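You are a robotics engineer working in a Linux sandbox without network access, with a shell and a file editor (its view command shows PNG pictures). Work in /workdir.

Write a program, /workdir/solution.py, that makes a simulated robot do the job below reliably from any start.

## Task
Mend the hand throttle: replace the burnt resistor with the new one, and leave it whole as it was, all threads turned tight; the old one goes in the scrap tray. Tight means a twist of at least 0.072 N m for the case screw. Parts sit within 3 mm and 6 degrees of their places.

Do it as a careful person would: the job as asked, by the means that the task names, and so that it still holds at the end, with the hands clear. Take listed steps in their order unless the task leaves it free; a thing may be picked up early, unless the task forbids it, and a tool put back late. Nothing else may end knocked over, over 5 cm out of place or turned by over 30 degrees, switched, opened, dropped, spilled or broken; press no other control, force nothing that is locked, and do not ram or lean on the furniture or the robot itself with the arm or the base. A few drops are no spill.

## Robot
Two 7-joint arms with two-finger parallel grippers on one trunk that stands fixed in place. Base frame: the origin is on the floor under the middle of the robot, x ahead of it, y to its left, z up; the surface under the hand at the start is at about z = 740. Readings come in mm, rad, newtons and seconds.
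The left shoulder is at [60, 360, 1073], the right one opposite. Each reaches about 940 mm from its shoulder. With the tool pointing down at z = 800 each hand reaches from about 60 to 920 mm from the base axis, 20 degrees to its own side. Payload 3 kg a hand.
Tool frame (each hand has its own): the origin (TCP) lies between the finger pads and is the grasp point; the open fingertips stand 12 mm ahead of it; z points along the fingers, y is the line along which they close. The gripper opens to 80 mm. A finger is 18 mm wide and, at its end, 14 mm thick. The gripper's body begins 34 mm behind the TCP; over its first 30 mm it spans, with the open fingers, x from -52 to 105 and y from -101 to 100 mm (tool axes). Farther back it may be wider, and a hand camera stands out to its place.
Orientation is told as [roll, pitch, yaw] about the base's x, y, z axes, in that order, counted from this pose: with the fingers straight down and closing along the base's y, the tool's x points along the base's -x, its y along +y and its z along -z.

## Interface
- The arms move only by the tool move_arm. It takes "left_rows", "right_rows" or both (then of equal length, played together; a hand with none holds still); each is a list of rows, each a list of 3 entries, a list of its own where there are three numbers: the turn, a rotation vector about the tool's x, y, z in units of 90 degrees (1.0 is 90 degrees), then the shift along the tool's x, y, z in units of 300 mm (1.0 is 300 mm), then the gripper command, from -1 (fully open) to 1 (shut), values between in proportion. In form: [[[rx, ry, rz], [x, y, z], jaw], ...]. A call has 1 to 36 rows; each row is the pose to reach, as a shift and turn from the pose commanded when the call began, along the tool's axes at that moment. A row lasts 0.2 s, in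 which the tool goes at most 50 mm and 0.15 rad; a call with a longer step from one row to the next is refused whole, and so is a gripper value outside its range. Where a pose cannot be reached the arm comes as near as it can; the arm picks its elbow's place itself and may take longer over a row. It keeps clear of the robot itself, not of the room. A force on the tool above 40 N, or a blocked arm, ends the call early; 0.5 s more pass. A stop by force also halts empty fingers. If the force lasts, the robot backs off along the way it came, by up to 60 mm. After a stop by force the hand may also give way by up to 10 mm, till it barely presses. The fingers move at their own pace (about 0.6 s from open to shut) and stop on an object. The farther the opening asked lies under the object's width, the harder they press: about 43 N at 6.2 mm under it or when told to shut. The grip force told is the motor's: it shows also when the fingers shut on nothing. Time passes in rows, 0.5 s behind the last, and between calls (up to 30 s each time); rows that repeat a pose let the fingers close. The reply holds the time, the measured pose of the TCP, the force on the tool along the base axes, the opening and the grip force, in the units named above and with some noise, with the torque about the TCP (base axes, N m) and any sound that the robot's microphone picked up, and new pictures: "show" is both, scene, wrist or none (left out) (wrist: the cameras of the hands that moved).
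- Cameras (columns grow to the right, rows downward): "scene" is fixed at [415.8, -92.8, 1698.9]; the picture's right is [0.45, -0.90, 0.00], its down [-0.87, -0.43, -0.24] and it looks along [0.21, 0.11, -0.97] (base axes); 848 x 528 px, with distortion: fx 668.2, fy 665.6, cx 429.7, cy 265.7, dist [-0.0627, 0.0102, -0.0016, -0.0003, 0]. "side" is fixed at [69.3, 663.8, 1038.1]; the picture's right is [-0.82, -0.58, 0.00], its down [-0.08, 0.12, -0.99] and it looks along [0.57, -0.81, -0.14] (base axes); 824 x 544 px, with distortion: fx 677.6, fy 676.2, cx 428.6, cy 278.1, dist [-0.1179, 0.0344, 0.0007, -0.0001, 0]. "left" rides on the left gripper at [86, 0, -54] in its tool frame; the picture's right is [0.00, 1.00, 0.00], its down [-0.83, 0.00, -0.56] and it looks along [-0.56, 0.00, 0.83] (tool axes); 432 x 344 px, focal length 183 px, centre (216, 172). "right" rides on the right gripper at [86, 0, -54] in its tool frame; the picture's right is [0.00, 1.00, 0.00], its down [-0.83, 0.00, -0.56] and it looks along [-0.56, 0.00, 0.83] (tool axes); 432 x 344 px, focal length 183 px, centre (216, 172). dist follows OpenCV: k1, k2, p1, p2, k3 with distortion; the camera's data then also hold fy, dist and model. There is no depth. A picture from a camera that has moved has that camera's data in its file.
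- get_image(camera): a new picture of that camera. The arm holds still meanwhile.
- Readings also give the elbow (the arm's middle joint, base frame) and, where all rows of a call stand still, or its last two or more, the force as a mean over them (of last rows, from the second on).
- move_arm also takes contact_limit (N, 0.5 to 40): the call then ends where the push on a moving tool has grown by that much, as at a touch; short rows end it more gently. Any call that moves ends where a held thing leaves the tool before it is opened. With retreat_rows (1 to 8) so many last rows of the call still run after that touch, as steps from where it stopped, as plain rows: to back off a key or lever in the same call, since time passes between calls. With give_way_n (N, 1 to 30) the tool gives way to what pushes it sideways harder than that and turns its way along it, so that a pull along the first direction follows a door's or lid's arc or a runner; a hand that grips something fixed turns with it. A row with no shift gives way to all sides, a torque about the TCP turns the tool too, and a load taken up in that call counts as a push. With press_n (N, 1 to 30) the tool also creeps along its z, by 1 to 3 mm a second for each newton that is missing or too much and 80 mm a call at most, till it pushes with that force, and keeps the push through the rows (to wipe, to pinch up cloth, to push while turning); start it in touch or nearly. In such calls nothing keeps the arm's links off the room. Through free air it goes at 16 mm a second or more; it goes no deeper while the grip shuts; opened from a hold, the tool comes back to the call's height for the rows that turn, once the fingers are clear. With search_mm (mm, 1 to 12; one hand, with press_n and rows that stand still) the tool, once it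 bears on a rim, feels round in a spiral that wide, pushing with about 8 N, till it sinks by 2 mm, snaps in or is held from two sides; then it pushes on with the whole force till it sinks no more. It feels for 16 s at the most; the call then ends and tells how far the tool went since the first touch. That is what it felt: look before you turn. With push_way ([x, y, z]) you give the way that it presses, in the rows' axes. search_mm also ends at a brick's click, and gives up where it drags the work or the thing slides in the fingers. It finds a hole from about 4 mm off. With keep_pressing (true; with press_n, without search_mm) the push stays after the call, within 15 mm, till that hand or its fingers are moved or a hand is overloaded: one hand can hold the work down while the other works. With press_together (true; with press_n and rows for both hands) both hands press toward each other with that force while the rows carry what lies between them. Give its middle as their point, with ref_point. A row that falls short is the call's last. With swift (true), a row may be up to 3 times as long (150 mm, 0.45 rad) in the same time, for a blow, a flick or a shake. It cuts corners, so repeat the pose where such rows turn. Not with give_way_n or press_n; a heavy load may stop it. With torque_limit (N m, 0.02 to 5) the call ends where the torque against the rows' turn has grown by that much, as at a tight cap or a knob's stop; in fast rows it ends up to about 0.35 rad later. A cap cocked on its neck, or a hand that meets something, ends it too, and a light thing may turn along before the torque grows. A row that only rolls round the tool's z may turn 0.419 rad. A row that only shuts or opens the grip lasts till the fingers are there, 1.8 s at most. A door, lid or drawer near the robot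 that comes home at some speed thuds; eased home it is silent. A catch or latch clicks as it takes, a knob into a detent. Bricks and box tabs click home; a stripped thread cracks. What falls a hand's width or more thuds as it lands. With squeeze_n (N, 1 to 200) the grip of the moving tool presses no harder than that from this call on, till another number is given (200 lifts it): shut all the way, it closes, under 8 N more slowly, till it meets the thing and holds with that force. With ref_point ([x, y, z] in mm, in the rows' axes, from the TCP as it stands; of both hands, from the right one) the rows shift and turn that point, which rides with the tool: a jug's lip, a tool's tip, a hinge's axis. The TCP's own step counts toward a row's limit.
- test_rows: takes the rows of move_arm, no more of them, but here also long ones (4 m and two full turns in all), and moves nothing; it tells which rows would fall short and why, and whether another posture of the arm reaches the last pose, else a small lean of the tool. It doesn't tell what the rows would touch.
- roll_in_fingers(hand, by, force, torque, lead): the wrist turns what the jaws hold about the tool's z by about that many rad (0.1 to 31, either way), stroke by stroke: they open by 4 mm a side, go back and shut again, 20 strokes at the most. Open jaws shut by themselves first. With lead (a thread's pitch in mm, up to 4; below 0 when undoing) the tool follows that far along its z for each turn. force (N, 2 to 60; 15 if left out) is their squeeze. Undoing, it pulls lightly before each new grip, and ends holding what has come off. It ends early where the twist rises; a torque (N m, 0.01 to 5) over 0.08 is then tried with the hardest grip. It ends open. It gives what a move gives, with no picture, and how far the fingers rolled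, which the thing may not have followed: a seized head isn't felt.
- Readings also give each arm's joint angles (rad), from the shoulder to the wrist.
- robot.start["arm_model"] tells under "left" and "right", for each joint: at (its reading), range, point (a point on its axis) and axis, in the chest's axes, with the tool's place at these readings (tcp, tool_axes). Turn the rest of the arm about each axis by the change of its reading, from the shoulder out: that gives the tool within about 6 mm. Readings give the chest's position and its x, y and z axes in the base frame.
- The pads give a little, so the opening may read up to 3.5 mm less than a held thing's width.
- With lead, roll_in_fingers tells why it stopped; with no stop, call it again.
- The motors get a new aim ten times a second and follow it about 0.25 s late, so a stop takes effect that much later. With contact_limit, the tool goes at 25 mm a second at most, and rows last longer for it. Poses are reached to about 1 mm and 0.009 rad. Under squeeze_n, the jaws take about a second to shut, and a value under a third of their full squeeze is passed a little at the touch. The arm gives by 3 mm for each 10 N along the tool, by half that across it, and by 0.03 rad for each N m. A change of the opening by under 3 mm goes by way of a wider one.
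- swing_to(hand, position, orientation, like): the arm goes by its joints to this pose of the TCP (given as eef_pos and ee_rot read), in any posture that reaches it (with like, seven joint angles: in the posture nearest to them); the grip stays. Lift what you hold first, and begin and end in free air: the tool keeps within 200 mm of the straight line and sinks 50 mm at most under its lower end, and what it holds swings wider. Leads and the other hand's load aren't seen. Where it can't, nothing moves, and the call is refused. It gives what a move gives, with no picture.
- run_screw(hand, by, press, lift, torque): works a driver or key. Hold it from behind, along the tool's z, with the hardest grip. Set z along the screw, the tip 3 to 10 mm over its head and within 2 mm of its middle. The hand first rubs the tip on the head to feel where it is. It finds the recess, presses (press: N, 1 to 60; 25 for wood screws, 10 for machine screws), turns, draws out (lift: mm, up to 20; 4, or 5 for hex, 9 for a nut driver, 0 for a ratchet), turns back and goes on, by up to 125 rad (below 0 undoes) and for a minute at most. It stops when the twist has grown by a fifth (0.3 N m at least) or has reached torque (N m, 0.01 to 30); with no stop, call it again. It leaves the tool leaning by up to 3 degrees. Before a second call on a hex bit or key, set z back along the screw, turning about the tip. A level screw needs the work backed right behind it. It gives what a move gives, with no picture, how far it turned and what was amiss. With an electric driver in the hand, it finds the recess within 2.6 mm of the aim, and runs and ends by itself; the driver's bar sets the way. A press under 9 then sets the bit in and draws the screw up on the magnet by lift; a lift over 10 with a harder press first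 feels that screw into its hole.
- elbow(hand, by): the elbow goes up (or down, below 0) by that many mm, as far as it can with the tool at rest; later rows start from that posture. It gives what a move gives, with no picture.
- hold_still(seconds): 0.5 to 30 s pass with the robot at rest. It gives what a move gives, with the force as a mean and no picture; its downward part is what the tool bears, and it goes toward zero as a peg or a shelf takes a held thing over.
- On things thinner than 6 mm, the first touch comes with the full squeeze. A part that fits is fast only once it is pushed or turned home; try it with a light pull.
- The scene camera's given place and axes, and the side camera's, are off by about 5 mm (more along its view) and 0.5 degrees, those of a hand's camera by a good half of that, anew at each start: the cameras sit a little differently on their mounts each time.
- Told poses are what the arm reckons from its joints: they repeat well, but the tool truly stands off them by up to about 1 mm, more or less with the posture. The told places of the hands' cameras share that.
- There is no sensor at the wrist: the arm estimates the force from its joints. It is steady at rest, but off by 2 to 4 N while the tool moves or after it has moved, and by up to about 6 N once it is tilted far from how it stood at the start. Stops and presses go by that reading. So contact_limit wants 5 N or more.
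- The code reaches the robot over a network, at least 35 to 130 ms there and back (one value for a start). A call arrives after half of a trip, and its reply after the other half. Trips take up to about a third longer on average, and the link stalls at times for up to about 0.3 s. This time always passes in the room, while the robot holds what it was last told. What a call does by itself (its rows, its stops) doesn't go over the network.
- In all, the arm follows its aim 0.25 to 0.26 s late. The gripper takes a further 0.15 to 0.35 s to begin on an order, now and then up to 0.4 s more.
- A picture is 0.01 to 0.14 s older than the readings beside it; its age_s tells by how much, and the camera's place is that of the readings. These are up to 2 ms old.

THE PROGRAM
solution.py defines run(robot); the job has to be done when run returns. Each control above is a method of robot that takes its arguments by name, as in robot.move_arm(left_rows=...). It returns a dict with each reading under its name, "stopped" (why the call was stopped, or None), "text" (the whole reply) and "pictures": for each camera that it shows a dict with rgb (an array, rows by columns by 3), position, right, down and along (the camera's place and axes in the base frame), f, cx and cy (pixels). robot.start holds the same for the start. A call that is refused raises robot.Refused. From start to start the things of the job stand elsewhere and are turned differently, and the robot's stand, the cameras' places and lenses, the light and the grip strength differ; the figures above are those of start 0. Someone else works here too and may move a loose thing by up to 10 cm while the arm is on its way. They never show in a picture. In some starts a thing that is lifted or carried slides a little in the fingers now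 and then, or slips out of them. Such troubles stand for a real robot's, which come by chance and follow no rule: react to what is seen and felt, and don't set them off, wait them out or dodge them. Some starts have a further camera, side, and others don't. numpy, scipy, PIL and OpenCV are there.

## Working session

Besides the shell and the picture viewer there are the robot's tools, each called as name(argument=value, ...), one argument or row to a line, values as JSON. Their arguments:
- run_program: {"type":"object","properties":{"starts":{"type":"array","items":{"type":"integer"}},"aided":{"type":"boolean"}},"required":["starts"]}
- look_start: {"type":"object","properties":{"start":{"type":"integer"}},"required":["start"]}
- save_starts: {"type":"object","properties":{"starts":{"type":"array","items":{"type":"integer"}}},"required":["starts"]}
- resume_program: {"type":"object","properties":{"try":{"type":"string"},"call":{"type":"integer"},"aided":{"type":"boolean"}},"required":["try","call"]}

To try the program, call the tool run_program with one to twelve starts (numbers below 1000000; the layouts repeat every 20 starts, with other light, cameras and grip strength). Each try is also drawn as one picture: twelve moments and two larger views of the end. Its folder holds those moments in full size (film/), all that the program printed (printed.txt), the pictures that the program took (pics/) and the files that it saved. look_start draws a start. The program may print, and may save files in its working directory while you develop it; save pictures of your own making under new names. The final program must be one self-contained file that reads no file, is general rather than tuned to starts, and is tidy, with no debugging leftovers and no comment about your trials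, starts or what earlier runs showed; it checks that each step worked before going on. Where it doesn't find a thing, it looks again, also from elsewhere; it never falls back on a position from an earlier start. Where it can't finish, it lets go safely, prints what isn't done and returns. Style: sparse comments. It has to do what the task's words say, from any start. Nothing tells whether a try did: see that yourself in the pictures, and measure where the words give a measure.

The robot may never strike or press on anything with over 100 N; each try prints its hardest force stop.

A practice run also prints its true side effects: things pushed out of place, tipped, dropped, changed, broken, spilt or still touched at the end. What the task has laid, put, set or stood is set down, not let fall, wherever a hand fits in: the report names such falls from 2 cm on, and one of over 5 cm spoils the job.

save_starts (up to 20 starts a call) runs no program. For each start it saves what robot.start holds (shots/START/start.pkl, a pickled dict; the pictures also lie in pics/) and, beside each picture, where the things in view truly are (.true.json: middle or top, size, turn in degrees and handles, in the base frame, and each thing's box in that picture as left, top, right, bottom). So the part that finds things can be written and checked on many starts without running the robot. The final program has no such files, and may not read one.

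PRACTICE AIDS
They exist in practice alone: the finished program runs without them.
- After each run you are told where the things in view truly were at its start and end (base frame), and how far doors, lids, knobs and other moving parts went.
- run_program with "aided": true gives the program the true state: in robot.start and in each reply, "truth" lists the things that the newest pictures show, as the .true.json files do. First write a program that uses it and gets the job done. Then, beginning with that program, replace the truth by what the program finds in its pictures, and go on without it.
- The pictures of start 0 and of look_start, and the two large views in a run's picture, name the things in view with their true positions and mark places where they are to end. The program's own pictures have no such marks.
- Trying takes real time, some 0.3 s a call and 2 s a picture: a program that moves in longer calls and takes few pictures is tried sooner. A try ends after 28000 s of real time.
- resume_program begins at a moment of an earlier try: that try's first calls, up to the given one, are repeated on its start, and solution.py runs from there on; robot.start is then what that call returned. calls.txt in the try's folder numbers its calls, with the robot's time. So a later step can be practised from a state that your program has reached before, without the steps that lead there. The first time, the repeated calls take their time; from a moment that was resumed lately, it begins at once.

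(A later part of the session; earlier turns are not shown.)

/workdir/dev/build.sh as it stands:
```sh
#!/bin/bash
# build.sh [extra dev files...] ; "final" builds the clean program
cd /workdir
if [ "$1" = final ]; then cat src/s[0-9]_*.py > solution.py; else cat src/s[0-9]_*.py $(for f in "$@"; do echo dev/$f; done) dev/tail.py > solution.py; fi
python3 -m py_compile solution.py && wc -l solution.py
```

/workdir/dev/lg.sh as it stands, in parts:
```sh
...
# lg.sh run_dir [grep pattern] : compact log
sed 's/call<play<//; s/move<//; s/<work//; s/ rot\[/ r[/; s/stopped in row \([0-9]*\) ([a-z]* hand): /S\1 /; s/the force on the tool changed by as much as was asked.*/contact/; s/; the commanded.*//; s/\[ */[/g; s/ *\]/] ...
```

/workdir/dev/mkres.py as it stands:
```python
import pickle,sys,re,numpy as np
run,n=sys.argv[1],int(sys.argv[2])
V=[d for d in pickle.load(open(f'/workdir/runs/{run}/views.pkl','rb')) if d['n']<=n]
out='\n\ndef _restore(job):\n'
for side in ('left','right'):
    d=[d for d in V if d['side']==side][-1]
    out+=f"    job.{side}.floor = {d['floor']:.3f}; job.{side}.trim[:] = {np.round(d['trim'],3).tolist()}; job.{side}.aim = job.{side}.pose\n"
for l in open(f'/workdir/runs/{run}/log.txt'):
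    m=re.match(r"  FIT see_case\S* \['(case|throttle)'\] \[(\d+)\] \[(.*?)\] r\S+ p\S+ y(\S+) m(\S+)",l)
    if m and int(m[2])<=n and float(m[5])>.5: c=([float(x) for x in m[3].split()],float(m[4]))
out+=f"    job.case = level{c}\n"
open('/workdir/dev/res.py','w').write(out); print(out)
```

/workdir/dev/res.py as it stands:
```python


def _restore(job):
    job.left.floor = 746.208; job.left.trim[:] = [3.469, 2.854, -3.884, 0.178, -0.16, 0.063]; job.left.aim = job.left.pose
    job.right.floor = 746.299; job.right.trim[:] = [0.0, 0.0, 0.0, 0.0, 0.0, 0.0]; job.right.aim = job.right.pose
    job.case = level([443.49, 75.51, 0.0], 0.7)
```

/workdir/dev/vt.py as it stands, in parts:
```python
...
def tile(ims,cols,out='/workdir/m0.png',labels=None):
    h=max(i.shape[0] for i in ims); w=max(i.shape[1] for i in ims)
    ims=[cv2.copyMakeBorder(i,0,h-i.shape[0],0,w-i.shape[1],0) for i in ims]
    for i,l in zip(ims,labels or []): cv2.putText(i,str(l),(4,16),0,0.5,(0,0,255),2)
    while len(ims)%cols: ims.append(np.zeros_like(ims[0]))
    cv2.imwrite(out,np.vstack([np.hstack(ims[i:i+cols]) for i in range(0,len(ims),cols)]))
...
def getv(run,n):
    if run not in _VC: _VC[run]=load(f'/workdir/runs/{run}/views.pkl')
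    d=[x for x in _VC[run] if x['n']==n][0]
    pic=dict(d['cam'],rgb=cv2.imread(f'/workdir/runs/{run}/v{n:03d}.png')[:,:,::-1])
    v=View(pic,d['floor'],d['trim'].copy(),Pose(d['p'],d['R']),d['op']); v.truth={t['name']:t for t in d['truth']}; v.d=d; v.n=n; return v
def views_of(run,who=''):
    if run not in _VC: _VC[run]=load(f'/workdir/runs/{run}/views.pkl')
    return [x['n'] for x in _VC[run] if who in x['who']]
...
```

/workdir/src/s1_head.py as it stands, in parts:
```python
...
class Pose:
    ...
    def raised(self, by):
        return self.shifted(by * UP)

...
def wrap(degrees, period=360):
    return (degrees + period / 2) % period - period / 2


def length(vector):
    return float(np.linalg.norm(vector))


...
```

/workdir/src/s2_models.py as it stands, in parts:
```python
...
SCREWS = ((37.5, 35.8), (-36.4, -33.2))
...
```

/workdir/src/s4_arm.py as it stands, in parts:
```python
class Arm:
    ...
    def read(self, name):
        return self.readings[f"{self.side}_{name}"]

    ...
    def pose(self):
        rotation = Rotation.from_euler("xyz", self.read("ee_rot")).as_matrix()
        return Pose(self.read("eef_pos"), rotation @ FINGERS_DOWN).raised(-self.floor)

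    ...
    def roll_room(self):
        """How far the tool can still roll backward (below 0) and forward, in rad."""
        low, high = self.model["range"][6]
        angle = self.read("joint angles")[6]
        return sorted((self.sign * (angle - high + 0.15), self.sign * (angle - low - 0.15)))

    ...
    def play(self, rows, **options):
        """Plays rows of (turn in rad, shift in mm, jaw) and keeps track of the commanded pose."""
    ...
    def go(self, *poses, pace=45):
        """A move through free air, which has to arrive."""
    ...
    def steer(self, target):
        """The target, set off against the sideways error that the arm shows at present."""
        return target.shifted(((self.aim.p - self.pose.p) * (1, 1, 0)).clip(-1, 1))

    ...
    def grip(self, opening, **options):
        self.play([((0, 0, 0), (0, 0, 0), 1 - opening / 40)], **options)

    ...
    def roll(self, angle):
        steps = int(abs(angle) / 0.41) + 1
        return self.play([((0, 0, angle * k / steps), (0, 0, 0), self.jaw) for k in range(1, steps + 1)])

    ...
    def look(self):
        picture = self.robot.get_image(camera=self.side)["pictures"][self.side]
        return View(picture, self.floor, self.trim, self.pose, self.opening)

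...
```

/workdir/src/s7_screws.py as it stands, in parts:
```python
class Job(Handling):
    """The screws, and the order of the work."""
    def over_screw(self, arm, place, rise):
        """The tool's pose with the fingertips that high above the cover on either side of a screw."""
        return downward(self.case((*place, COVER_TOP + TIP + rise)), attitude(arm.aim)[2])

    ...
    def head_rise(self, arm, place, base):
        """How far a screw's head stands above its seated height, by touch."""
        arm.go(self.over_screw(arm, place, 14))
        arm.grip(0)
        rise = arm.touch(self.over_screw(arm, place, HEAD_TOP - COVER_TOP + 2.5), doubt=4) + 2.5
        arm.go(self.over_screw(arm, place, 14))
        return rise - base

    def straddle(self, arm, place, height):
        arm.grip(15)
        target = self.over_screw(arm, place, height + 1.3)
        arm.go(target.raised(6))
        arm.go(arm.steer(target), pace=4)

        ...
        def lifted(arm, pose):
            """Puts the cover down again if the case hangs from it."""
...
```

run_program(
  starts=[22,23,24,25,26,29,30,37,38,39,21,28],
  aided=true,
)

```text
start 22: the program ran to its end; ended at 311 s after 146 calls; force stops 0; side effects: grip case was pushed out of place; picture: runs/023_start22/film.png
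truly, at the start (base frame, mm): new resistor middle [577.0, -56.0, 752.0], turned -80.0 degrees; wiper trigger middle [575.0, 91.0, 760.0], turned -90.0 degrees; throttle cover middle [555.0, 71.0, 767.0], turned -90.0 degrees; case screw middle [577.0, 111.0, 771.0], turned -90.0 degrees; case screw middle [503.0, 42.0, 771.0], turned -90.0 degrees; burnt resistor middle [611.0, 75.0, 760.0], turned -90.0 degrees; scrap tray inside top [530.0, -210.0, 750.0], turned -90.0 degrees; stubby screwdriver middle [558.0, 371.0, 794.0], turned 76.0 degrees; scrap tray middle [530.0, -210.0, 757.0], turned -90.0 degrees; throttle work board middle [540.0, 75.0, 760.0], turned -90.0 degrees; throttle case middle [549.0, 71.0, 757.0], turned -90.0 degrees
truly, at the end (base frame, mm): new resistor middle [577.0, -56.0, 753.0], turned -80.0 degrees; wiper trigger middle [586.0, 232.0, 760.0], turned -91.0 degrees; throttle cover middle [566.0, 212.0, 767.0], turned -90.0 degrees; case screw middle [588.0, 252.0, 776.0], turned 106.0 degrees; case screw middle [514.0, 183.0, 776.0], turned 138.0 degrees; burnt resistor middle [622.0, 216.0, 760.0], turned -90.0 degrees; scrap tray inside top [530.0, -210.0, 750.0], turned -90.0 degrees; stubby screwdriver middle [558.0, 371.0, 794.0], turned 58.0 degrees; scrap tray middle [530.0, -210.0, 757.0], turned -90.0 degrees; throttle case middle [560.0, 212.0, 757.0], turned -90.0 degrees; throttle work board middle [541.0, 76.0, 760.0], turned -90.0 degrees
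Stopped because the case was not found. Not done: take the cover off, take the trigger out, scrap the burnt resistor, fit the new resistor, put the trigger back, put the cover back, tighten the screws, set the trigger straight.

start 23: the program ran to its end; ended at 311 s after 142 calls; force stops 0; side effects: grip case was pushed out of place; picture: runs/023_start23/film.png
truly, at the start (base frame, mm): new resistor middle [616.0, -103.0, 752.0], turned -60.0 degrees; wiper trigger middle [725.0, 41.0, 760.0], turned -90.0 degrees; throttle cover middle [705.0, 21.0, 767.0], turned -90.0 degrees; case screw middle [727.0, 61.0, 771.0], turned -90.0 degrees; case screw middle [653.0, -8.0, 771.0], turned -90.0 degrees; burnt resistor middle [761.0, 25.0, 760.0], turned -90.0 degrees; scrap tray inside top [754.0, -211.0, 750.0], turned 166.0 degrees; stubby screwdriver middle [708.0, 321.0, 794.0], turned 76.0 degrees; scrap tray middle [754.0, -211.0, 757.0], turned 166.0 degrees; throttle work board middle [690.0, 25.0, 760.0], turned -90.0 degrees; throttle case middle [699.0, 21.0, 757.0], turned -90.0 degrees
truly, at the end (base frame, mm): new resistor middle [616.0, -103.0, 753.0], turned -60.0 degrees; wiper trigger middle [735.0, 180.0, 760.0], turned -85.0 degrees; throttle cover middle [715.0, 160.0, 767.0], turned -90.0 degrees; case screw middle [738.0, 200.0, 776.0], turned 83.0 degrees; case screw middle [664.0, 132.0, 776.0], turned 135.0 degrees; burnt resistor middle [772.0, 164.0, 760.0], turned -90.0 degrees; scrap tray inside top [754.0, -211.0, 750.0], turned 166.0 degrees; stubby screwdriver middle [708.0, 321.0, 794.0], turned 58.0 degrees
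Stopped because the case was not found. Not done: take the cover off, take the trigger out, scrap the burnt resistor, fit the new resistor, put the trigger back, put the cover back, tighten the screws, set the trigger straight.

start 24: the program ran to its end; ended at 1028 s after 519 calls; force stops 0; side effects: none; picture: runs/023_start24/film.png
truly, at the start (base frame, mm): new resistor middle [617.0, 191.0, 752.0], turned -88.0 degrees; wiper trigger middle [675.0, 91.0, 760.0], turned -90.0 degrees; throttle cover middle [655.0, 71.0, 767.0], turned -90.0 degrees; case screw middle [677.0, 111.0, 771.0], turned -90.0 degrees; case screw middle [603.0, 42.0, 771.0], turned -90.0 degrees; scrap tray inside top [630.0, -210.0, 750.0], turned -90.0 degrees; stubby screwdriver middle [658.0, 371.0, 794.0], turned 76.0 degrees; scrap tray middle [630.0, -210.0, 757.0], turned -90.0 degrees; throttle work board middle [640.0, 75.0, 760.0], turned -90.0 degrees; throttle case middle [649.0, 71.0, 757.0], turned -90.0 degrees
truly, at the end (base frame, mm): new resistor middle [710.0, 75.0, 760.0], turned -92.0 degrees; wiper trigger middle [675.0, 92.0, 760.0], turned -95.0 degrees; throttle cover middle [654.0, 72.0, 767.0], turned -92.0 degrees; case screw middle [677.0, 112.0, 771.0], turned 125.0 degrees; case screw middle [601.0, 45.0, 771.0], turned -169.0 degrees; burnt resistor middle [633.0, -210.0, 757.0], turned -90.0 degrees; scrap tray inside top [631.0, -208.0, 750.0], turned -90.0 degrees; stubby screwdriver middle [536.0, 159.0, 760.0], turned 13.0 degrees; scrap tray middle [631.0, -208.0, 757.0], turned -90.0 degrees
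Stopped because the screwdriver slipped out of the fingers. Not done: tighten the screws, set the trigger straight.

start 25: the program ran to its end; ended at 311 s after 142 calls; force stops 0; side effects: grip case was pushed out of place; picture: runs/023_start25/film.png
truly, at the start (base frame, mm): new resistor middle [612.0, -161.0, 752.0], turned 33.0 degrees; wiper trigger middle [675.0, 41.0, 760.0], turned -90.0 degrees; throttle cover middle [655.0, 20.0, 767.0], turned -90.0 degrees; case screw middle [677.0, 61.0, 771.0], turned -90.0 degrees; case screw middle [603.0, -8.0, 771.0], turned -90.0 degrees; burnt resistor middle [711.0, 25.0, 760.0], turned -90.0 degrees; scrap tray inside top [630.0, -260.0, 750.0], turned -90.0 degrees; scrap tray middle [630.0, -260.0, 757.0], turned -90.0 degrees; stubby screwdriver middle [659.0, 321.0, 794.0], turned 76.0 degrees; throttle case middle [649.0, 20.0, 757.0], turned -90.0 degrees; throttle work board middle [640.0, 25.0, 760.0], turned -90.0 degrees
truly, at the end (base frame, mm): new resistor middle [613.0, -161.0, 753.0], turned 33.0 degrees; wiper trigger middle [688.0, 182.0, 760.0], turned -93.0 degrees; throttle cover middle [667.0, 162.0, 767.0], turned -90.0 degrees; case screw middle [689.0, 203.0, 776.0], turned 147.0 degrees; case screw middle [615.0, 134.0, 776.0], turned 135.0 degrees; burnt resistor middle [723.0, 166.0, 760.0], turned -91.0 degrees; scrap tray inside top [631.0, -260.0, 750.0], turned -90.0 degrees; stubby screwdriver middle [659.0, 321.0, 794.0], turned 58.0 degrees; scrap tray middle [631.0, -260.0, 757.0], turned -90.0 degrees; throttle case middle [661.0, 162.0, 757.0], turned -91.0 degrees
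Stopped because the case was not found. Not done: take the cover off, take the trigger out, scrap the burnt resistor, fit the new resistor, put the trigger back, put the cover back, tighten the screws, set the trigger straight.

start 26: the program ran to its end; ended at 280 s after 122 calls; force stops 0; side effects: none; picture: runs/023_start26/film.png
truly, at the start (base frame, mm): new resistor middle [851.0, -204.0, 752.0], turned -21.0 degrees; wiper trigger middle [775.0, -9.0, 760.0], turned -90.0 degrees; throttle cover middle [755.0, -29.0, 767.0], turned -90.0 degrees; case screw middle [777.0, 11.0, 771.0], turned -90.0 degrees; case screw middle [703.0, -58.0, 771.0], turned -90.0 degrees; scrap tray inside top [730.0, -310.0, 750.0], turned -90.0 degrees; stubby screwdriver middle [758.0, 271.0, 794.0], turned 76.0 degrees; scrap tray middle [730.0, -310.0, 757.0], turned -90.0 degrees; throttle work board middle [740.0, -25.0, 760.0], turned -90.0 degrees; throttle case middle [749.0, -29.0, 757.0], turned -90.0 degrees
truly, at the end (base frame, mm): new resistor middle [851.0, -204.0, 753.0], turned -21.0 degrees; wiper trigger middle [776.0, -9.0, 760.0], turned -90.0 degrees; throttle cover middle [756.0, -29.0, 767.0], turned -89.0 degrees; case screw middle [777.0, 11.0, 776.0], turned -30.0 degrees; case screw middle [704.0, -59.0, 776.0], turned 154.0 degrees; scrap tray inside top [730.0, -310.0, 750.0], turned -90.0 degrees; scrap tray middle [730.0, -310.0, 757.0], turned -90.0 degrees; stubby screwdriver middle [758.0, 271.0, 794.0], turned 58.0 degrees
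Stopped because there is no room to lay the cover down. Not done: take the cover off, take the trigger out, scrap the burnt resistor, fit the new resistor, put the trigger back, put the cover back, tighten the screws, set the trigger straight.

start 29: the program ran to its end; ended at 334 s after 165 calls; force stops 0; side effects: grip case was pushed out of place; picture: runs/023_start29/film.png
truly, at the start (base frame, mm): new resistor middle [694.0, -186.0, 752.0], turned 93.0 degrees; wiper trigger middle [675.0, 41.0, 760.0], turned -90.0 degrees; throttle cover middle [655.0, 21.0, 767.0], turned -90.0 degrees; case screw middle [677.0, 61.0, 771.0], turned -90.0 degrees; case screw middle [603.0, -8.0, 771.0], turned -90.0 degrees; burnt resistor middle [711.0, 25.0, 760.0], turned -90.0 degrees; scrap tray inside top [630.0, -260.0, 750.0], turned -90.0 degrees; stubby screwdriver middle [658.0, 321.0, 794.0], turned 76.0 degrees; throttle work board middle [640.0, 25.0, 760.0], turned -90.0 degrees; throttle case middle [649.0, 21.0, 757.0], turned -90.0 degrees; scrap tray middle [630.0, -260.0, 757.0], turned -90.0 degrees; throttle leaflet middle [958.0, 2.0, 873.0], turned -94.0 degrees
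truly, at the end (base frame, mm): new resistor middle [694.0, -186.0, 753.0], turned 93.0 degrees; wiper trigger middle [685.0, 180.0, 760.0], turned -87.0 degrees; throttle cover middle [665.0, 161.0, 767.0], turned -90.0 degrees; case screw middle [687.0, 201.0, 776.0], turned 150.0 degrees; case screw middle [612.0, 133.0, 776.0], turned 130.0 degrees; burnt resistor middle [721.0, 164.0, 760.0], turned -90.0 degrees; scrap tray inside top [630.0, -260.0, 750.0], turned -90.0 degrees; stubby screwdriver middle [658.0, 321.0, 794.0], turned 59.0 degrees; scrap tray middle [630.0, -260.0, 757.0], turned -90.0 degrees; throttle case middle [658.0, 161.0, 757.0], turned -90.0 degrees
Stopped because the case was not found. Not done: take the cover off, take the trigger out, scrap the burnt resistor, fit the new resistor, put the trigger back, put the cover back, tighten the screws, set the trigger straight.

start 30: the program ran to its end; ended at 312 s after 147 calls; force stops 0; side effects: grip case was pushed out of place; picture: runs/023_start30/film.png
truly, at the start (base frame, mm): new resistor middle [402.0, 166.0, 752.0], turned 73.0 degrees; wiper trigger middle [475.0, 91.0, 760.0], turned -90.0 degrees; throttle cover middle [455.0, 70.0, 767.0], turned -90.0 degrees; case screw middle [477.0, 111.0, 771.0], turned -90.0 degrees; case screw middle [403.0, 42.0, 771.0], turned -90.0 degrees; scrap tray inside top [427.0, -118.0, 750.0], turned 179.0 degrees; scrap tray middle [427.0, -118.0, 757.0], turned 179.0 degrees; stubby screwdriver middle [459.0, 371.0, 794.0], turned 76.0 degrees; throttle case middle [449.0, 70.0, 757.0], turned -90.0 degrees; throttle leaflet middle [794.0, -26.0, 873.0], turned -103.0 degrees; throttle work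 board middle [440.0, 75.0, 760.0], turned -90.0 degrees
truly, at the end (base frame, mm): new resistor middle [402.0, 166.0, 753.0], turned 73.0 degrees; wiper trigger middle [492.0, 245.0, 760.0], turned -59.0 degrees; throttle cover middle [485.0, 218.0, 767.0], turned -59.0 degrees; case screw middle [483.0, 264.0, 776.0], turned -174.0 degrees; case screw middle [455.0, 167.0, 776.0], turned 108.0 degrees; scrap tray inside top [427.0, -118.0, 750.0], turned 179.0 degrees; stubby screwdriver middle [458.0, 370.0, 794.0], turned 59.0 degrees; throttle case middle [480.0, 215.0, 757.0], turned -59.0 degrees; scrap tray middle [427.0, -118.0, 757.0], turned 179.0 degrees; throttle work board middle [440.0, 75.0, 760.0], turned -90.0 degrees
Stopped because the case was not found. Not done: take the cover off, take the trigger out, scrap the burnt resistor, fit the new resistor, put the trigger back, put the cover back, tighten the screws, set the trigger straight.

start 37: the program ran to its end; ended at 1125 s after 641 calls; force stops 0; side effects: none; picture: runs/023_start37/film.png
truly, at the start (base frame, mm): new resistor middle [653.0, -14.0, 752.0], turned -163.0 degrees; wiper trigger middle [775.0, 91.0, 760.0], turned -90.0 degrees; throttle cover middle [755.0, 71.0, 767.0], turned -90.0 degrees; case screw middle [777.0, 111.0, 771.0], turned -90.0 degrees; case screw middle [703.0, 42.0, 771.0], turned -90.0 degrees; burnt resistor middle [811.0, 75.0, 760.0], turned -90.0 degrees; scrap tray inside top [730.0, -210.0, 750.0], turned -90.0 degrees; scrap tray middle [730.0, -210.0, 757.0], turned -90.0 degrees; stubby screwdriver middle [758.0, 371.0, 794.0], turned 76.0 degrees; throttle work board middle [740.0, 75.0, 760.0],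 turned -90.0 degrees
truly, at the end (base frame, mm): new resistor middle [656.0, -40.0, 752.0], turned 85.0 degrees; wiper trigger middle [706.0, 105.0, 757.0], turned -61.0 degrees; throttle cover middle [801.0, 193.0, 754.0], turned -93.0 degrees; case screw middle [825.0, 233.0, 758.0], turned 38.0 degrees; case screw middle [748.0, 167.0, 758.0], turned 159.0 degrees; burnt resistor middle [763.0, -202.0, 757.0], turned -113.0 degrees; scrap tray inside top [742.0, -223.0, 750.0], turned -93.0 degrees; stubby screwdriver middle [810.0, 348.0, 794.0], turned 90.0 degrees; scrap tray middle [742.0, -223.0, 757.0], turned -93.0 degrees
Stopped because the new resistor would not go where it belongs. Not done: fit the new resistor, put the trigger back, put the cover back, tighten the screws, set the trigger straight.

start 38: the program ran to its end; ended at 303 s after 142 calls; force stops 0; side effects: grip case was pushed out of place; picture: runs/023_start38/film.png
truly, at the start (base frame, mm): new resistor middle [614.0, -37.0, 752.0], turned -14.0 degrees; wiper trigger middle [775.0, 41.0, 760.0], turned -90.0 degrees; throttle cover middle [755.0, 20.0, 767.0], turned -90.0 degrees; case screw middle [777.0, 61.0, 771.0], turned -90.0 degrees; case screw middle [703.0, -8.0, 771.0], turned -90.0 degrees; scrap tray inside top [730.0, -260.0, 750.0], turned -90.0 degrees; stubby screwdriver middle [759.0, 321.0, 794.0], turned 76.0 degrees; scrap tray middle [730.0, -260.0, 757.0], turned -90.0 degrees
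truly, at the end (base frame, mm): new resistor middle [615.0, -37.0, 753.0], turned -14.0 degrees; wiper trigger middle [788.0, 181.0, 760.0], turned -94.0 degrees; throttle cover middle [767.0, 162.0, 767.0], turned -91.0 degrees; case screw middle [790.0, 202.0, 776.0], turned 122.0 degrees; case screw middle [715.0, 134.0, 776.0], turned 172.0 degrees; scrap tray inside top [731.0, -259.0, 750.0], turned -90.0 degrees; stubby screwdriver middle [759.0, 322.0, 794.0], turned 58.0 degrees; scrap tray middle [731.0, -259.0, 757.0], turned -90.0 degrees
Stopped because the case was not found. Not done: take the cover off, take the trigger out, scrap the burnt resistor, fit the new resistor, put the trigger back, put the cover back, tighten the screws, set the trigger straight.

start 39: the program ran to its end; ended at 313 s after 143 calls; force stops 0; side effects: grip case was pushed out of place; picture: runs/023_start39/film.png
truly, at the start (base frame, mm): new resistor middle [664.0, -123.0, 752.0], turned 102.0 degrees; wiper trigger middle [725.0, -9.0, 760.0], turned -90.0 degrees; throttle cover middle [705.0, -29.0, 767.0], turned -90.0 degrees; case screw middle [727.0, 11.0, 771.0], turned -90.0 degrees; case screw middle [653.0, -58.0, 771.0], turned -90.0 degrees; scrap tray inside top [708.0, -248.0, 750.0], turned 54.0 degrees; stubby screwdriver middle [708.0, 271.0, 794.0], turned 76.0 degrees; throttle work board middle [690.0, -25.0, 760.0], turned -90.0 degrees; throttle case middle [699.0, -29.0, 757.0], turned -90.0 degrees; scrap tray middle [708.0, -248.0, 757.0], turned 54.0 degrees
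truly, at the end (base frame, mm): new resistor middle [664.0, -123.0, 753.0], turned 102.0 degrees; wiper trigger middle [736.0, 131.0, 760.0], turned -90.0 degrees; throttle cover middle [716.0, 111.0, 767.0], turned -89.0 degrees; case screw middle [738.0, 152.0, 776.0], turned -62.0 degrees; case screw middle [664.0, 82.0, 776.0], turned -47.0 degrees; scrap tray inside top [708.0, -248.0, 750.0], turned 54.0 degrees; stubby screwdriver middle [708.0, 271.0, 794.0], turned 59.0 degrees; scrap tray middle [708.0, -248.0, 757.0], turned 54.0 degrees
Stopped because the case was not found. Not done: take the cover off, take the trigger out, scrap the burnt resistor, fit the new resistor, put the trigger back, put the cover back, tighten the screws, set the trigger straight.

start 21: the program ran to its end; ended at 314 s after 146 calls; force stops 0; side effects: grip case was pushed out of place; picture: runs/023_start21/film.png
truly, at the start (base frame, mm): new resistor middle [546.0, -77.0, 752.0], turned -39.0 degrees; wiper trigger middle [625.0, 41.0, 760.0], turned -90.0 degrees; throttle cover middle [605.0, 20.0, 767.0], turned -90.0 degrees; case screw middle [627.0, 61.0, 771.0], turned -90.0 degrees; case screw middle [553.0, -8.0, 771.0], turned -90.0 degrees; burnt resistor middle [661.0, 25.0, 760.0], turned -90.0 degrees; scrap tray inside top [608.0, -213.0, 750.0], turned -20.0 degrees; stubby screwdriver middle [609.0, 321.0, 794.0], turned 76.0 degrees; scrap tray middle [608.0, -213.0, 757.0], turned -20.0 degrees; throttle case middle [599.0, 20.0, 757.0], turned -90.0 degrees; throttle work board middle [590.0, 25.0, 760.0], turned -90.0 degrees
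truly, at the end (base frame, mm): new resistor middle [546.0, -77.0, 753.0], turned -39.0 degrees; wiper trigger middle [636.0, 182.0, 760.0], turned -90.0 degrees; throttle cover middle [616.0, 162.0, 767.0], turned -90.0 degrees; case screw middle [638.0, 203.0, 776.0], turned -92.0 degrees; case screw middle [564.0, 133.0, 776.0], turned -80.0 degrees; burnt resistor middle [673.0, 167.0, 760.0], turned -90.0 degrees; scrap tray inside top [608.0, -213.0, 750.0], turned -20.0 degrees; stubby screwdriver middle [608.0, 321.0, 794.0], turned 57.0 degrees; scrap tray middle [608.0, -213.0, 757.0], turned -20.0 degrees; throttle case middle [610.0, 162.0, 757.0], turned -90.0 degrees
Stopped because the case was not found. Not done: take the cover off, take the trigger out, scrap the burnt resistor, fit the new resistor, put the trigger back, put the cover back, tighten the screws, set the trigger straight.

start 28: the program ran to its end; ended at 949 s after 516 calls; force stops 0; side effects: none; picture: runs/023_start28/film.png
truly, at the start (base frame, mm): new resistor middle [794.0, -151.0, 752.0], turned 174.0 degrees; wiper trigger middle [725.0, 91.0, 760.0], turned -90.0 degrees; throttle cover middle [705.0, 71.0, 767.0], turned -90.0 degrees; case screw middle [727.0, 111.0, 771.0], turned -90.0 degrees; case screw middle [653.0, 42.0, 771.0], turned -90.0 degrees; burnt resistor middle [761.0, 75.0, 760.0], turned -90.0 degrees; scrap tray inside top [680.0, -210.0, 750.0], turned -90.0 degrees; stubby screwdriver middle [708.0, 371.0, 794.0], turned 76.0 degrees; scrap tray middle [680.0, -210.0, 757.0], turned -90.0 degrees; throttle work board middle [690.0, 75.0, 760.0], turned -90.0 degrees; throttle case middle [699.0, 71.0, 757.0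], turned -90.0 degrees
truly, at the end (base frame, mm): new resistor middle [760.0, 77.0, 760.0], turned 91.0 degrees; wiper trigger middle [724.0, 91.0, 760.0], turned -89.0 degrees; throttle cover middle [704.0, 71.0, 767.0], turned -89.0 degrees; case screw middle [726.0, 112.0, 771.0], turned -141.0 degrees; case screw middle [653.0, 41.0, 771.0], turned 78.0 degrees; burnt resistor middle [678.0, -215.0, 757.0], turned -91.0 degrees; scrap tray inside top [680.0, -210.0, 750.0], turned -90.0 degrees; stubby screwdriver middle [707.0, 372.0, 794.0], turned 31.0 degrees; scrap tray middle [680.0, -210.0, 757.0], turned -90.0 degrees
```

```bash
cd /workdir; python3 dev/ev.py $(cd runs; ls -d 023*) | cut -c1-700; for r in runs/023_* runs/021_* runs/019_*; do echo "${r#runs/} $(grep 'FIT lifted' $r/log.txt | awk '{for(i=1;i<=NF;i++) if($i ~ /^m[01]/) printf "%s ",$i}')"; done
```

```text
start21 rdy@63 undo@260 pick-cove#126 lower-NO#131 !the cover did not go all the way down see_case-NO#140 see_case-NO#142 see_case-NO#144 !the case was not found
start22 rdy@60 undo@256 pick-cove#127 lower-NO#132 !the cover did not go all the way down see_case-NO#141 see_case-NO#143 see_case-NO#145 !the case was not found
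start23 rdy@66 undo@261 pick-cove#123 lower-NO#128 !the cover did not go all the way down see_case-NO#137 see_case-NO#139 see_case-NO#141 !the case was not found
start24 rdy@63 undo@254 pick-cove#123 undo@385 pick-cove#207 COVOFF@416 settrg@425 pick-trig#244 TRGOUT@475 pick-burn#282 SCRAP@527 weak-new 0.44#305 weak-new 0.42#311 pick-new#326 NEW@618 pick-trig#358 BACK@669 pick-cove#391 BACK@713 hand-NO hand-NO drv [#515 left the tool] !the screwdriver slipped out of the fingers
start25 rdy@63 undo@260 pick-cove#123 lower-NO#128 !the cover did not go all the way down see_case-NO#137 see_case-NO#139 see_case-NO#141 !the case was not found
start26 rdy@64 undo@254 !there is no room to lay the cover down
start28 rdy@63 undo@254 pick-cove#123 undo@382 pick-cove#207 COVOFF@413 settrg@423 pick-trig#244 TRGOUT@472 pick-burn#283 pick-burn#301 SCRAP@555 pick-new#329 pick-new#348 NEW@648 pick-trig#380 BACK@700 pick-cove#413 BACK@743 TIGHT@935 settrg@945
start29 rdy@62 undo@254 pick-cove#124 lower-NO#130 see_case-NO#134 pick-cove#147 lower-NO#151 !the cover did not go all the way down see_case-NO#160 see_case-NO#162 see_case-NO#164 !the case was not found
start30 rdy@62 undo@258 pick-cove#128 lower-NO#133 !the cover did not go all the way down see_case-NO#142 see_case-NO#144 see_case-NO#146 !the case was not found
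start37 [#3 out of reach] rdy@65 undo@261 pick-cove#123 undo@402 pick-cove#208 undo@529 pick-cove#293 COVOFF@562 settrg@572 pick-trig#330 TRGOUT@624 pick-burn#369 pick-burn#389 weak-burn0.26#416 weak-burn0.29#420 weak-burn0.32#435 SCRAP@811 pick-new#458 [#477 out of reach] [#478 out of reach] [#479 out of reach] pick-new#489 pick-new#508 [#525 out of reach] [#526 out of reach] [#527 out of reach] pick-new#537 pick-new#556 [#573 out of reach] [#574 out of reach] [#575 out of reach] pick-new#585 pick-new#604 [#621 out of reach] [#622 out of reach] [#623 out of reach] pick-new#633 !the new resistor would not go where it belongs
start38 [#3 out of reach] rdy@62 undo@253 pick-cove#123 lower-NO#128 !the cover did not go all the way down see_case-NO#137 see_case-NO#139 see_case-NO#141 !the case was not found
start39 rdy@63 undo@260 pick-cove#123 lower-NO#128 !the cover did not go all the way down see_case-NO#137 see_case-NO#139 see_case-NO#141 !the case was not found
023_start21 m0.20 m0.07 
023_start22 m0.13 m0.14 
023_start23 m0.27 m0.16 
023_start24 m0.15 m0.32 m0.56 m0.43 
023_start25 m0.22 m0.08 
023_start26 
023_start28 m0.07 m0.17 m0.52 m0.38 
023_start29 m0.09 m0.23 
023_start30 m0.49 m0.55 
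023_start37 m0.18 m0.40 m0.35 m0.53 m0.46 m0.38 
023_start38 m0.22 m0.14 
023_start39 m0.27 m0.17 
021_start0 m0.44 m0.44 
021_start1 m0.58 m0.53 
021_start10 m0.36 m0.58 m0.35 m0.73 m0.56 m0.43 
021_start11 m0.58 m0.44 
021_start12 m0.64 m0.40 
021_start13 m0.56 m0.39 
021_start14 m0.69 m0.43 
021_start15 m0.78 m0.42 
021_start16 m0.61 m0.44 
021_start18 m0.58 m0.48 
021_start7 m0.53 m0.35 
021_start8 m0.58 m0.48 
019_start0 m0.53 m0.38 
019_start1 m0.67 m0.50 
019_start17 m0.76 m0.38 
019_start19 m0.50 m0.30 
019_start2 m0.64 m0.52 
019_start3 m0.62 m0.44 
019_start4 m0.60 m0.46 
019_start5 m0.66 m0.32 
019_start6 m0.59 m0.40 
019_start7 m0.57 m0.45 
019_start8 m0.58 m0.45 
019_start9 m0.56 m0.48 
```

```bash
cd /workdir; grep -v "FIT\|SPOT\|= feel" runs/023_start22/log.txt | sed 's/call<play<move<//; s/call<play<//' | awk '/get_ready t=/{f=1} f' | sed -E 's/(VIEW [0-9]+) \S+ .*(screw \[.*screw \[[^;]*).*/\1 \2/' | cut -c1-175 | head -62
```

```text
(no output)
```

```bash
cd /workdir; grep -v "FIT\|SPOT\|= feel" runs/023_start22/log.txt | sed 's/call<play<move<//; s/call<play<//' | awk '/^#3[0-9] /{f=1} f' | sed -E 's/(VIEW [0-9]+) \S+ .*(screw \[.*screw \[[^;]*).*/\1 \2/' | cut -c1-165 | head -50; python3 - <<'E'
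exec(open('/workdir/dev/vt.py').read())
ims=[];lab=[]
for run in ('023_start22','023_start21','023_start30','021_start0','021_start15','021_start10'):
    n=views_of(run,'lifted')[0]; v=getv(run,n); ims.append(v.picture['rgb'][:,:,::-1].copy()); lab.append(run)
tile(ims,3,labels=lab)
E
```

```text
#31 59.9 l go<travel p[580.9  71.3  85.6] rot[-0.1 -0.2  0.1] F[-0.1  0.4 -0.7] op79.9 gf0 q3 0.26 q7 0.66 
VIEW 32 screw [577, 111, 771] y-90 t0; screw [503, 42, 771] y-90 t0
  = calibrate  t=60 #32
  = get_ready  t=60 #32
#33 61.2 l go<travel p[579.4  67.   84.7] rot[ 0.   0.  -9.9] F[0.5 0.5 0.8] op79.9 gf0 q3 0.29 q7 0.51 
VIEW 34 screw [577, 111, 771] y-90 t0; screw [503, 42, 771] y-90 t0
  = see_case throttle True t=61 #34
#35 63.0 l go<travel p[576.8 111.9  54.4] rot[-0.1 -0.1 -9.9] F[ 0.3 -0.2  1.2] op15.5 gf0 q3 0.26 q7 0.46 
#36 63.8 l go<touch p[577.1 111.7  46.1] rot[-0.1 -0.1 -9.9] F[-0.6 -0.5  2. ] op15.5 gf0 q3 0.25 q7 0.46 
#37 65.3 l feel<touch p[576.8 112.   40.9] rot[-0.1 -0.1 -9.9] F[-0.3 -0.7  2.3] op15.5 gf0 q3 0.24 q7 0.47 ["stopped in row 5 (left hand): the force on the tool cha
  = touch -0.00 t=65 #37
#38 66.2 l go<head_rise p[577.3 111.9  54.6] rot[ 0.1  0.1 -9.8] F[-0.3 -0.7 -0.8] op15.5 gf0 q3 0.25 q7 0.46 
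#39 67.2 l grip<head_rise<turn_screw p[577.1 111.7  54.8] rot[ 0.1  0.1 -9.8] F[ 0.1 -0.4 -0.3] op0.0 gf19 q3 0.25 q7 0.46 
#40 68.0 l go<touch p[577.2 111.9  53.5] rot[ 0.1  0.1 -9.8] F[ 0.3 -0.6  1.1] op0.0 gf19 q3 0.25 q7 0.46 
#41 69.7 l feel<touch p[577.1 111.8  44.6] rot[ 0.1  0.1 -9.8] F[ 0.1 -0.5  2.3] op0.0 gf19 q3 0.24 q7 0.47 ["stopped in row 6 (left hand): the force on the tool cha
  = touch -2.80 t=70 #41
#42 70.5 l go<head_rise p[576.8 111.8  54.7] rot[ 0.1  0.1 -9.8] F[0.9 0.2 0.4] op0.0 gf18 q3 0.25 q7 0.46 
  = head_rise -0.30 t=70 #42
#43 73.1 l roll<spin<turn_screw p[576.9 111.9  55.7] rot[ -0.1   0.1 123. ] F[ 0.3 -0.1  0.6] op0.0 gf18 q3 0.90 q7 -3.08 
#44 74.1 l grip<straddle<spin p[577.2 112.4  54.9] rot[  0.    0.1 123.6] F[ 0.4 -0.2  0.2] op15.0 gf0 q3 0.90 q7 -3.07 
#45 74.9 l go<straddle p[576.7 112.   48.4] rot[  0.    0.1 123.6] F[-0.8  0.   1.5] op15.0 gf0 q3 0.89 q7 -3.06 
#46 75.9 l go<straddle p[577.2 111.3  42.9] rot[  0.    0.1 123.6] F[-1.2  0.2  1.1] op15.0 gf0 q3 0.87 q7 -3.05 
#47 83.1 l stroke<spin<turn_screw p[578.1 111.1  43. ] rot[ -0.2  -0.1 123.1] F[0.2 0.  0.1] op15.5 gf0 q3 0.87 q7 -3.06 
#48 90.3 l stroke<spin<turn_screw p[577.4 111.3  43.5] rot[ -0.3  -0.2 123. ] F[-0.4 -0.2 -0.4] op15.4 gf0 q3 0.89 q7 -3.06 
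#49 97.2 l stroke<spin<turn_screw p[577.7 112.2  44.3] rot[ -0.2  -0.1 123.3] F[-0.4 -1.8  0.7] op14.7 gf0 q3 0.89 q7 -3.05 
#50 104.2 l stroke<spin<turn_screw p[577.2 112.1  44.4] rot[ -0.1  -0.2 123. ] F[-0.5  0.1  1. ] op14.6 gf0 q3 0.90 q7 -3.05 
#51 111.3 l stroke<spin<turn_screw p[577.8 112.2  44.8] rot[  0.    0.  123.4] F[ 0.  -1.1 -0.2] op14.6 gf0 q3 0.89 q7 -3.05 
#52 117.7 l stroke<spin<turn_screw p[577.3 111.8  46.4] rot[ -0.1   0.  122.8] F[ 1.1 -0.6  0.5] op14.6 gf0 q3 0.90 q7 -3.06 
#53 124.7 l stroke<spin<turn_screw p[578.1 111.4  47. ] rot[ -0.1   0.1 123.1] F[-0.3 -0.6  1.4] op15.5 gf0 q3 0.90 q7 -3.06 
#54 131.9 l stroke<spin<turn_screw p[577.4 112.1  47.6] rot[ -0.1  -0.2 123. ] F[0.6 0.1 1. ] op15.4 gf0 q3 0.92 q7 -3.05 
#55 138.6 l stroke<spin<turn_screw p[577.7 112.   47.2] rot[ -0.1   0.1 123.4] F[ 0.3 -0.9  0.2] op15.5 gf0 q3 0.91 q7 -3.05 
#56 140.8 l stroke<spin<turn_screw p[578.1 111.8  47. ] rot[ -0.1  -0.1 164.6] F[ 0.3 -0.3  0.8] op14.8 gf0 q3 0.83 q7 -2.38 
#57 141.6 l grip<spin<turn_screw p[578.1 111.8  47. ] rot[ -0.1  -0.1 164.6] F[ 0.5 -0.3  0.9] op14.8 gf0 q3 0.83 q7 -2.38 
#58 142.3 l go<spin p[577.3 112.1  57.1] rot[ -0.1  -0.1 164.6] F[ 0.5 -0.5 -0.7] op14.8 gf0 q3 0.85 q7 -2.39 
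  = spin  t=142 #58
#59 143.2 l go<head_rise p[577.4 112.1  55.2] rot[ -0.1  -0.1 164.6] F[ 0.6 -0.3  0.2] op14.8 gf0 q3 0.84 q7 -2.38 
#60 144.3 l grip<head_rise<turn_screw p[577.3 112.2  55.2] rot[ -0.1  -0.1 164.6] F[ 0.7 -0.4  0.4] op0.0 gf19 q3 0.84 q7 -2.38 
#61 145.1 l go<touch p[577.3 112.1  53.6] rot[ -0.1  -0.1 164.6] F[ 0.5 -0.7  0.8] op0.0 gf19 q3 0.84 q7 -2.38 
#62 146.4 l feel<touch p[577.2 112.1  49.7] rot[ -0.1  -0.1 164.6] F[ 0.  -0.2  1.1] op0.0 gf19 q3 0.83 q7 -2.38 ["stopped in row 4 (left hand): the force on the too
#63 147.6 l feel<touch p[577.3 112.   49.7] rot[ -0.1  -0.1 164.6] F[ 0.1 -0.1  1. ] op0.0 gf19 q3 0.83 q7 -2.38 ["stopped in row 3 (left hand): the force on the too
  = touch 2.30 t=148 #63
#64 148.4 l go<head_rise p[577.2 112.   54.6] rot[ -0.1  -0.1 164.6] F[ 0.1 -0.8 -0.1] op0.0 gf19 q3 0.84 q7 -2.38 
  = head_rise 4.80 t=148 #64
  = turn_screw  t=148 #64
#65 149.2 l roll<undo_screws<run p[577.6 112.7  54.1] rot[   0.    -0.2 -172.8] F[0.2 0.3 0.3] op0.0 gf19 q3 0.78 q7 -2.03 
#66 150.4 l grip<straddle<undo_screws p[577.5 112.4  54.3] rot[   0.    -0.2 -173.1] F[-0.1 -0.3  0.7] op15.0 gf0 q3 0.78 q7 -2.03 
#67 151.2 l go<straddle p[577.3 112.3  52.4] rot[   0.    -0.2 -173.1] F[ 0.3 -0.3  1.7] op15.0 gf0 q3 0.78 q7 -2.03 
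#68 152.2 l go<straddle p[577.  111.7  46.5] rot[   0.    -0.2 -173.1] F[-0.3 -0.7  1.5] op15.0 gf0 q3 0.77 q7 -2.02 
#69 156.0 l rock<undo_screws<run p[577.  111.3  48.7] rot[ -0.1  -0.2 -32.3] F[ 0.6 -0.6 -0.8] op7.6 gf24 q3 0.35 q7 0.15 
#70 157.2 l grip<undo_screws<run p[577.  111.1  49. ] rot[ -0.1  -0.2 -32.4] F[ 0.5 -0.4 -0.3] op15.5 gf0 q3 0.35 q7 0.15 
```

View /workdir/m0.png

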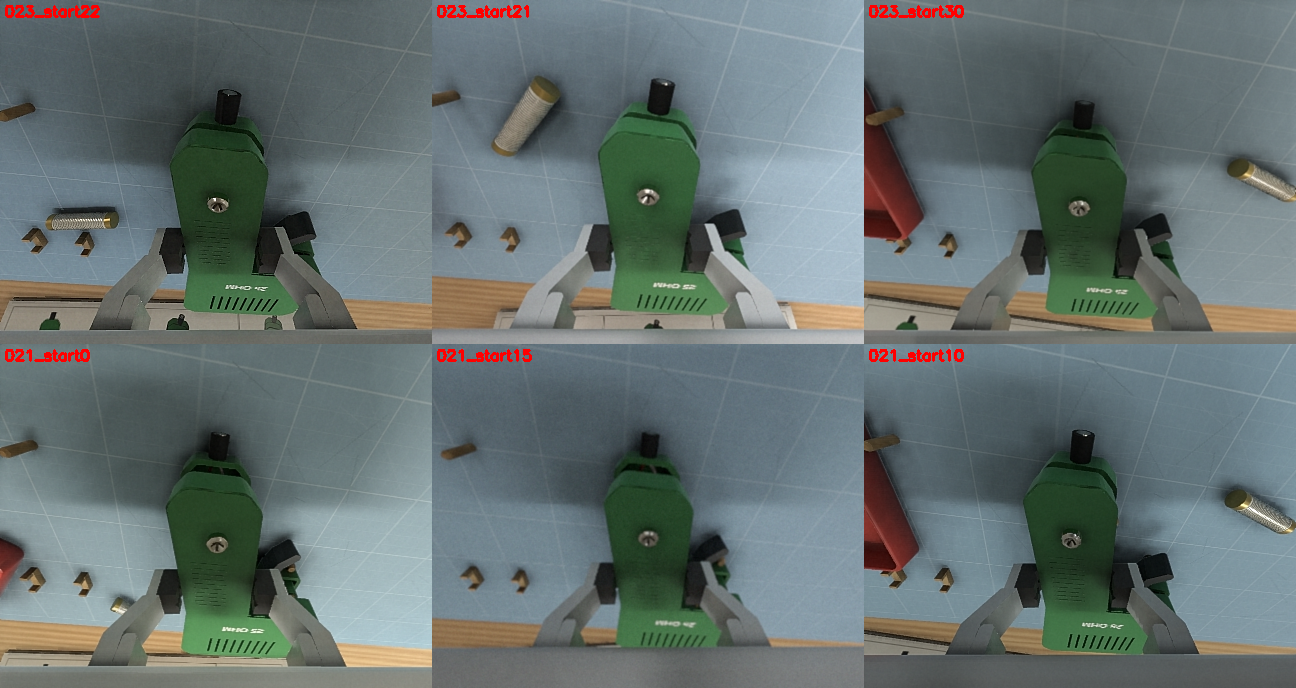

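```bash
cd /workdir
python3 dev/mkres.py 023_start22 64; cat > dev/e18.py <<'E'

def run(robot):
    job = Job(robot); _restore(job); a = job.left; place = SCREWS[0]
    def yaw():
        v = a.look()
        s = [t for t in v.truth if t["name"] == "case screw" and length((np.array(t["centre"]) - a.pose.p)[:2]) < 20][0]
        return s["yaw"], s["centre"][2]
    def regrip():
        a.grip(15); a.roll(a.roll_room()[1] - 1.8); a.go(a.steer(job.over_screw(a, place, 6.0))); a.grip(0, squeeze_n=200)
    def locked():
        regrip(); y0, z = yaw(); a.roll(-0.8); y1, _ = yaw()
        return abs(wrap(y1 - y0)) < 20, "turned %.0f z%.0f" % (wrap(y1 - y0), z)
    def free():
        for f in (0.1, 0.2, 0.4, 0.8, 1.25):
            regrip(); y0, _ = yaw(); a.roll(f); y1, _ = yaw(); a.roll(-f - 0.8); y2, _ = yaw()
            print("   rock", f, "fwd %.0f net %.0f" % (wrap(y1 - y0), wrap(y2 - y0)))
            if wrap(y2 - y0) > 20: break
        print("   then", locked())
    job.straddle(a, place, 4.7)
    print("start", locked())
    for f in (0.15, 0.5, 1.25):
        regrip(); y0, _ = yaw(); a.roll(f); a.grip(15); a.grip(0); y1, _ = yaw(); a.roll(-f - 0.8); y2, _ = yaw()
        r = locked(); print("fwd", f, "fwd %.0f net %.0f" % (wrap(y1 - y0), wrap(y2 - y0)), r)
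        if r[0]: free()
    for h in (0.6, 1.2, 1.8, 2.6, 4):
        regrip(); z0 = a.pose.p[2]; a.play([((0,0,0),(0,0,-h),1)]); z = yaw()[1]; dz = a.pose.p[2] - z0; a.grip(15)
        r = locked(); print("lift", h, "%.1f" % dz, z, r)
        if r[0]: free()
    for k in range(2):
        a.grip(15); a.go(job.over_screw(a, place, 14)); job.head_rise(a, place, 0); job.straddle(a, place, 4.7)
        r = locked(); print("press", r)
        if r[0]: free()
    a.grip(15); a.go(a.aim.raised(20))
E
dev/build.sh res.py e18.py
```

```text
def _restore(job):
    job.left.floor = 745.901; job.left.trim[:] = [-1.409, -1.532, -0.435, -0.301, -0.202, 0.155]; job.left.aim = job.left.pose
    job.right.floor = 745.801; job.right.trim[:] = [0.0, 0.0, 0.0, 0.0, 0.0, 0.0]; job.right.aim = job.right.pose
    job.case = level([539.73, 75.86, 0.0], 0.27)

1458 solution.py
```

resume_program(
  try="runs/023_start22",
  call=64,
  aided=true,
)

```text
start 22: the program ran to its end; ended at 313 s after 197 calls; force stops 0; side effects: none; picture: runs/024_start22/film.png
truly, at the start (base frame, mm): new resistor middle [577.0, -56.0, 752.0], turned -80.0 degrees; wiper trigger middle [575.0, 91.0, 760.0], turned -90.0 degrees; throttle cover middle [555.0, 71.0, 767.0], turned -90.0 degrees; case screw middle [577.0, 111.0, 771.0], turned -90.0 degrees; case screw middle [503.0, 42.0, 771.0], turned -90.0 degrees; burnt resistor middle [611.0, 75.0, 760.0], turned -90.0 degrees; scrap tray inside top [530.0, -210.0, 750.0], turned -90.0 degrees; stubby screwdriver middle [558.0, 371.0, 794.0], turned 76.0 degrees; scrap tray middle [530.0, -210.0, 757.0], turned -90.0 degrees; throttle work board middle [540.0, 75.0, 760.0], turned -90.0 degrees; throttle case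 middle [549.0, 71.0, 757.0], turned -90.0 degrees
truly, at the end (base frame, mm): new resistor middle [577.0, -56.0, 753.0], turned -80.0 degrees; wiper trigger middle [576.0, 92.0, 760.0], turned -89.0 degrees; throttle cover middle [556.0, 72.0, 767.0], turned -90.0 degrees; case screw middle [578.0, 113.0, 776.0], turned -118.0 degrees; case screw middle [504.0, 43.0, 771.0], turned -90.0 degrees; scrap tray inside top [530.0, -210.0, 750.0], turned -90.0 degrees; throttle case middle [550.0, 72.0, 757.0], turned -90.0 degrees; throttle work board middle [540.0, 75.0, 760.0], turned -90.0 degrees; stubby screwdriver middle [558.0, 371.0, 794.0], turned 57.0 degrees; throttle leaflet middle [844.0, 11.0, 873.0], turned -85.0 degrees; scrap tray middle [530.0, -210.0, 757.0], turned -90.0 degrees
start (False, 'turned 46 z776')
fwd 0.15 fwd -8 net 47 (False, 'turned 46 z776')
fwd 0.5 fwd -29 net -26 (True, 'turned 0 z776')
   rock 0.1 fwd -6 net 1
   rock 0.2 fwd -12 net 45
   then (False, 'turned 46 z776')
fwd 1.25 fwd -72 net 45 (False, 'turned 46 z776')
lift 0.6 0.0 776.0 (False, 'turned 46 z776')
lift 1.2 1.3 777.0 (False, 'turned 45 z776')
lift 1.8 1.5 777.0 (False, 'turned 46 z776')
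lift 2.6 2.7 779.0 (False, 'turned 45 z776')
lift 4 3.8 780.0 (False, 'turned 45 z776')
press (False, 'turned 46 z776')
press (False, 'turned 46 z776')
```

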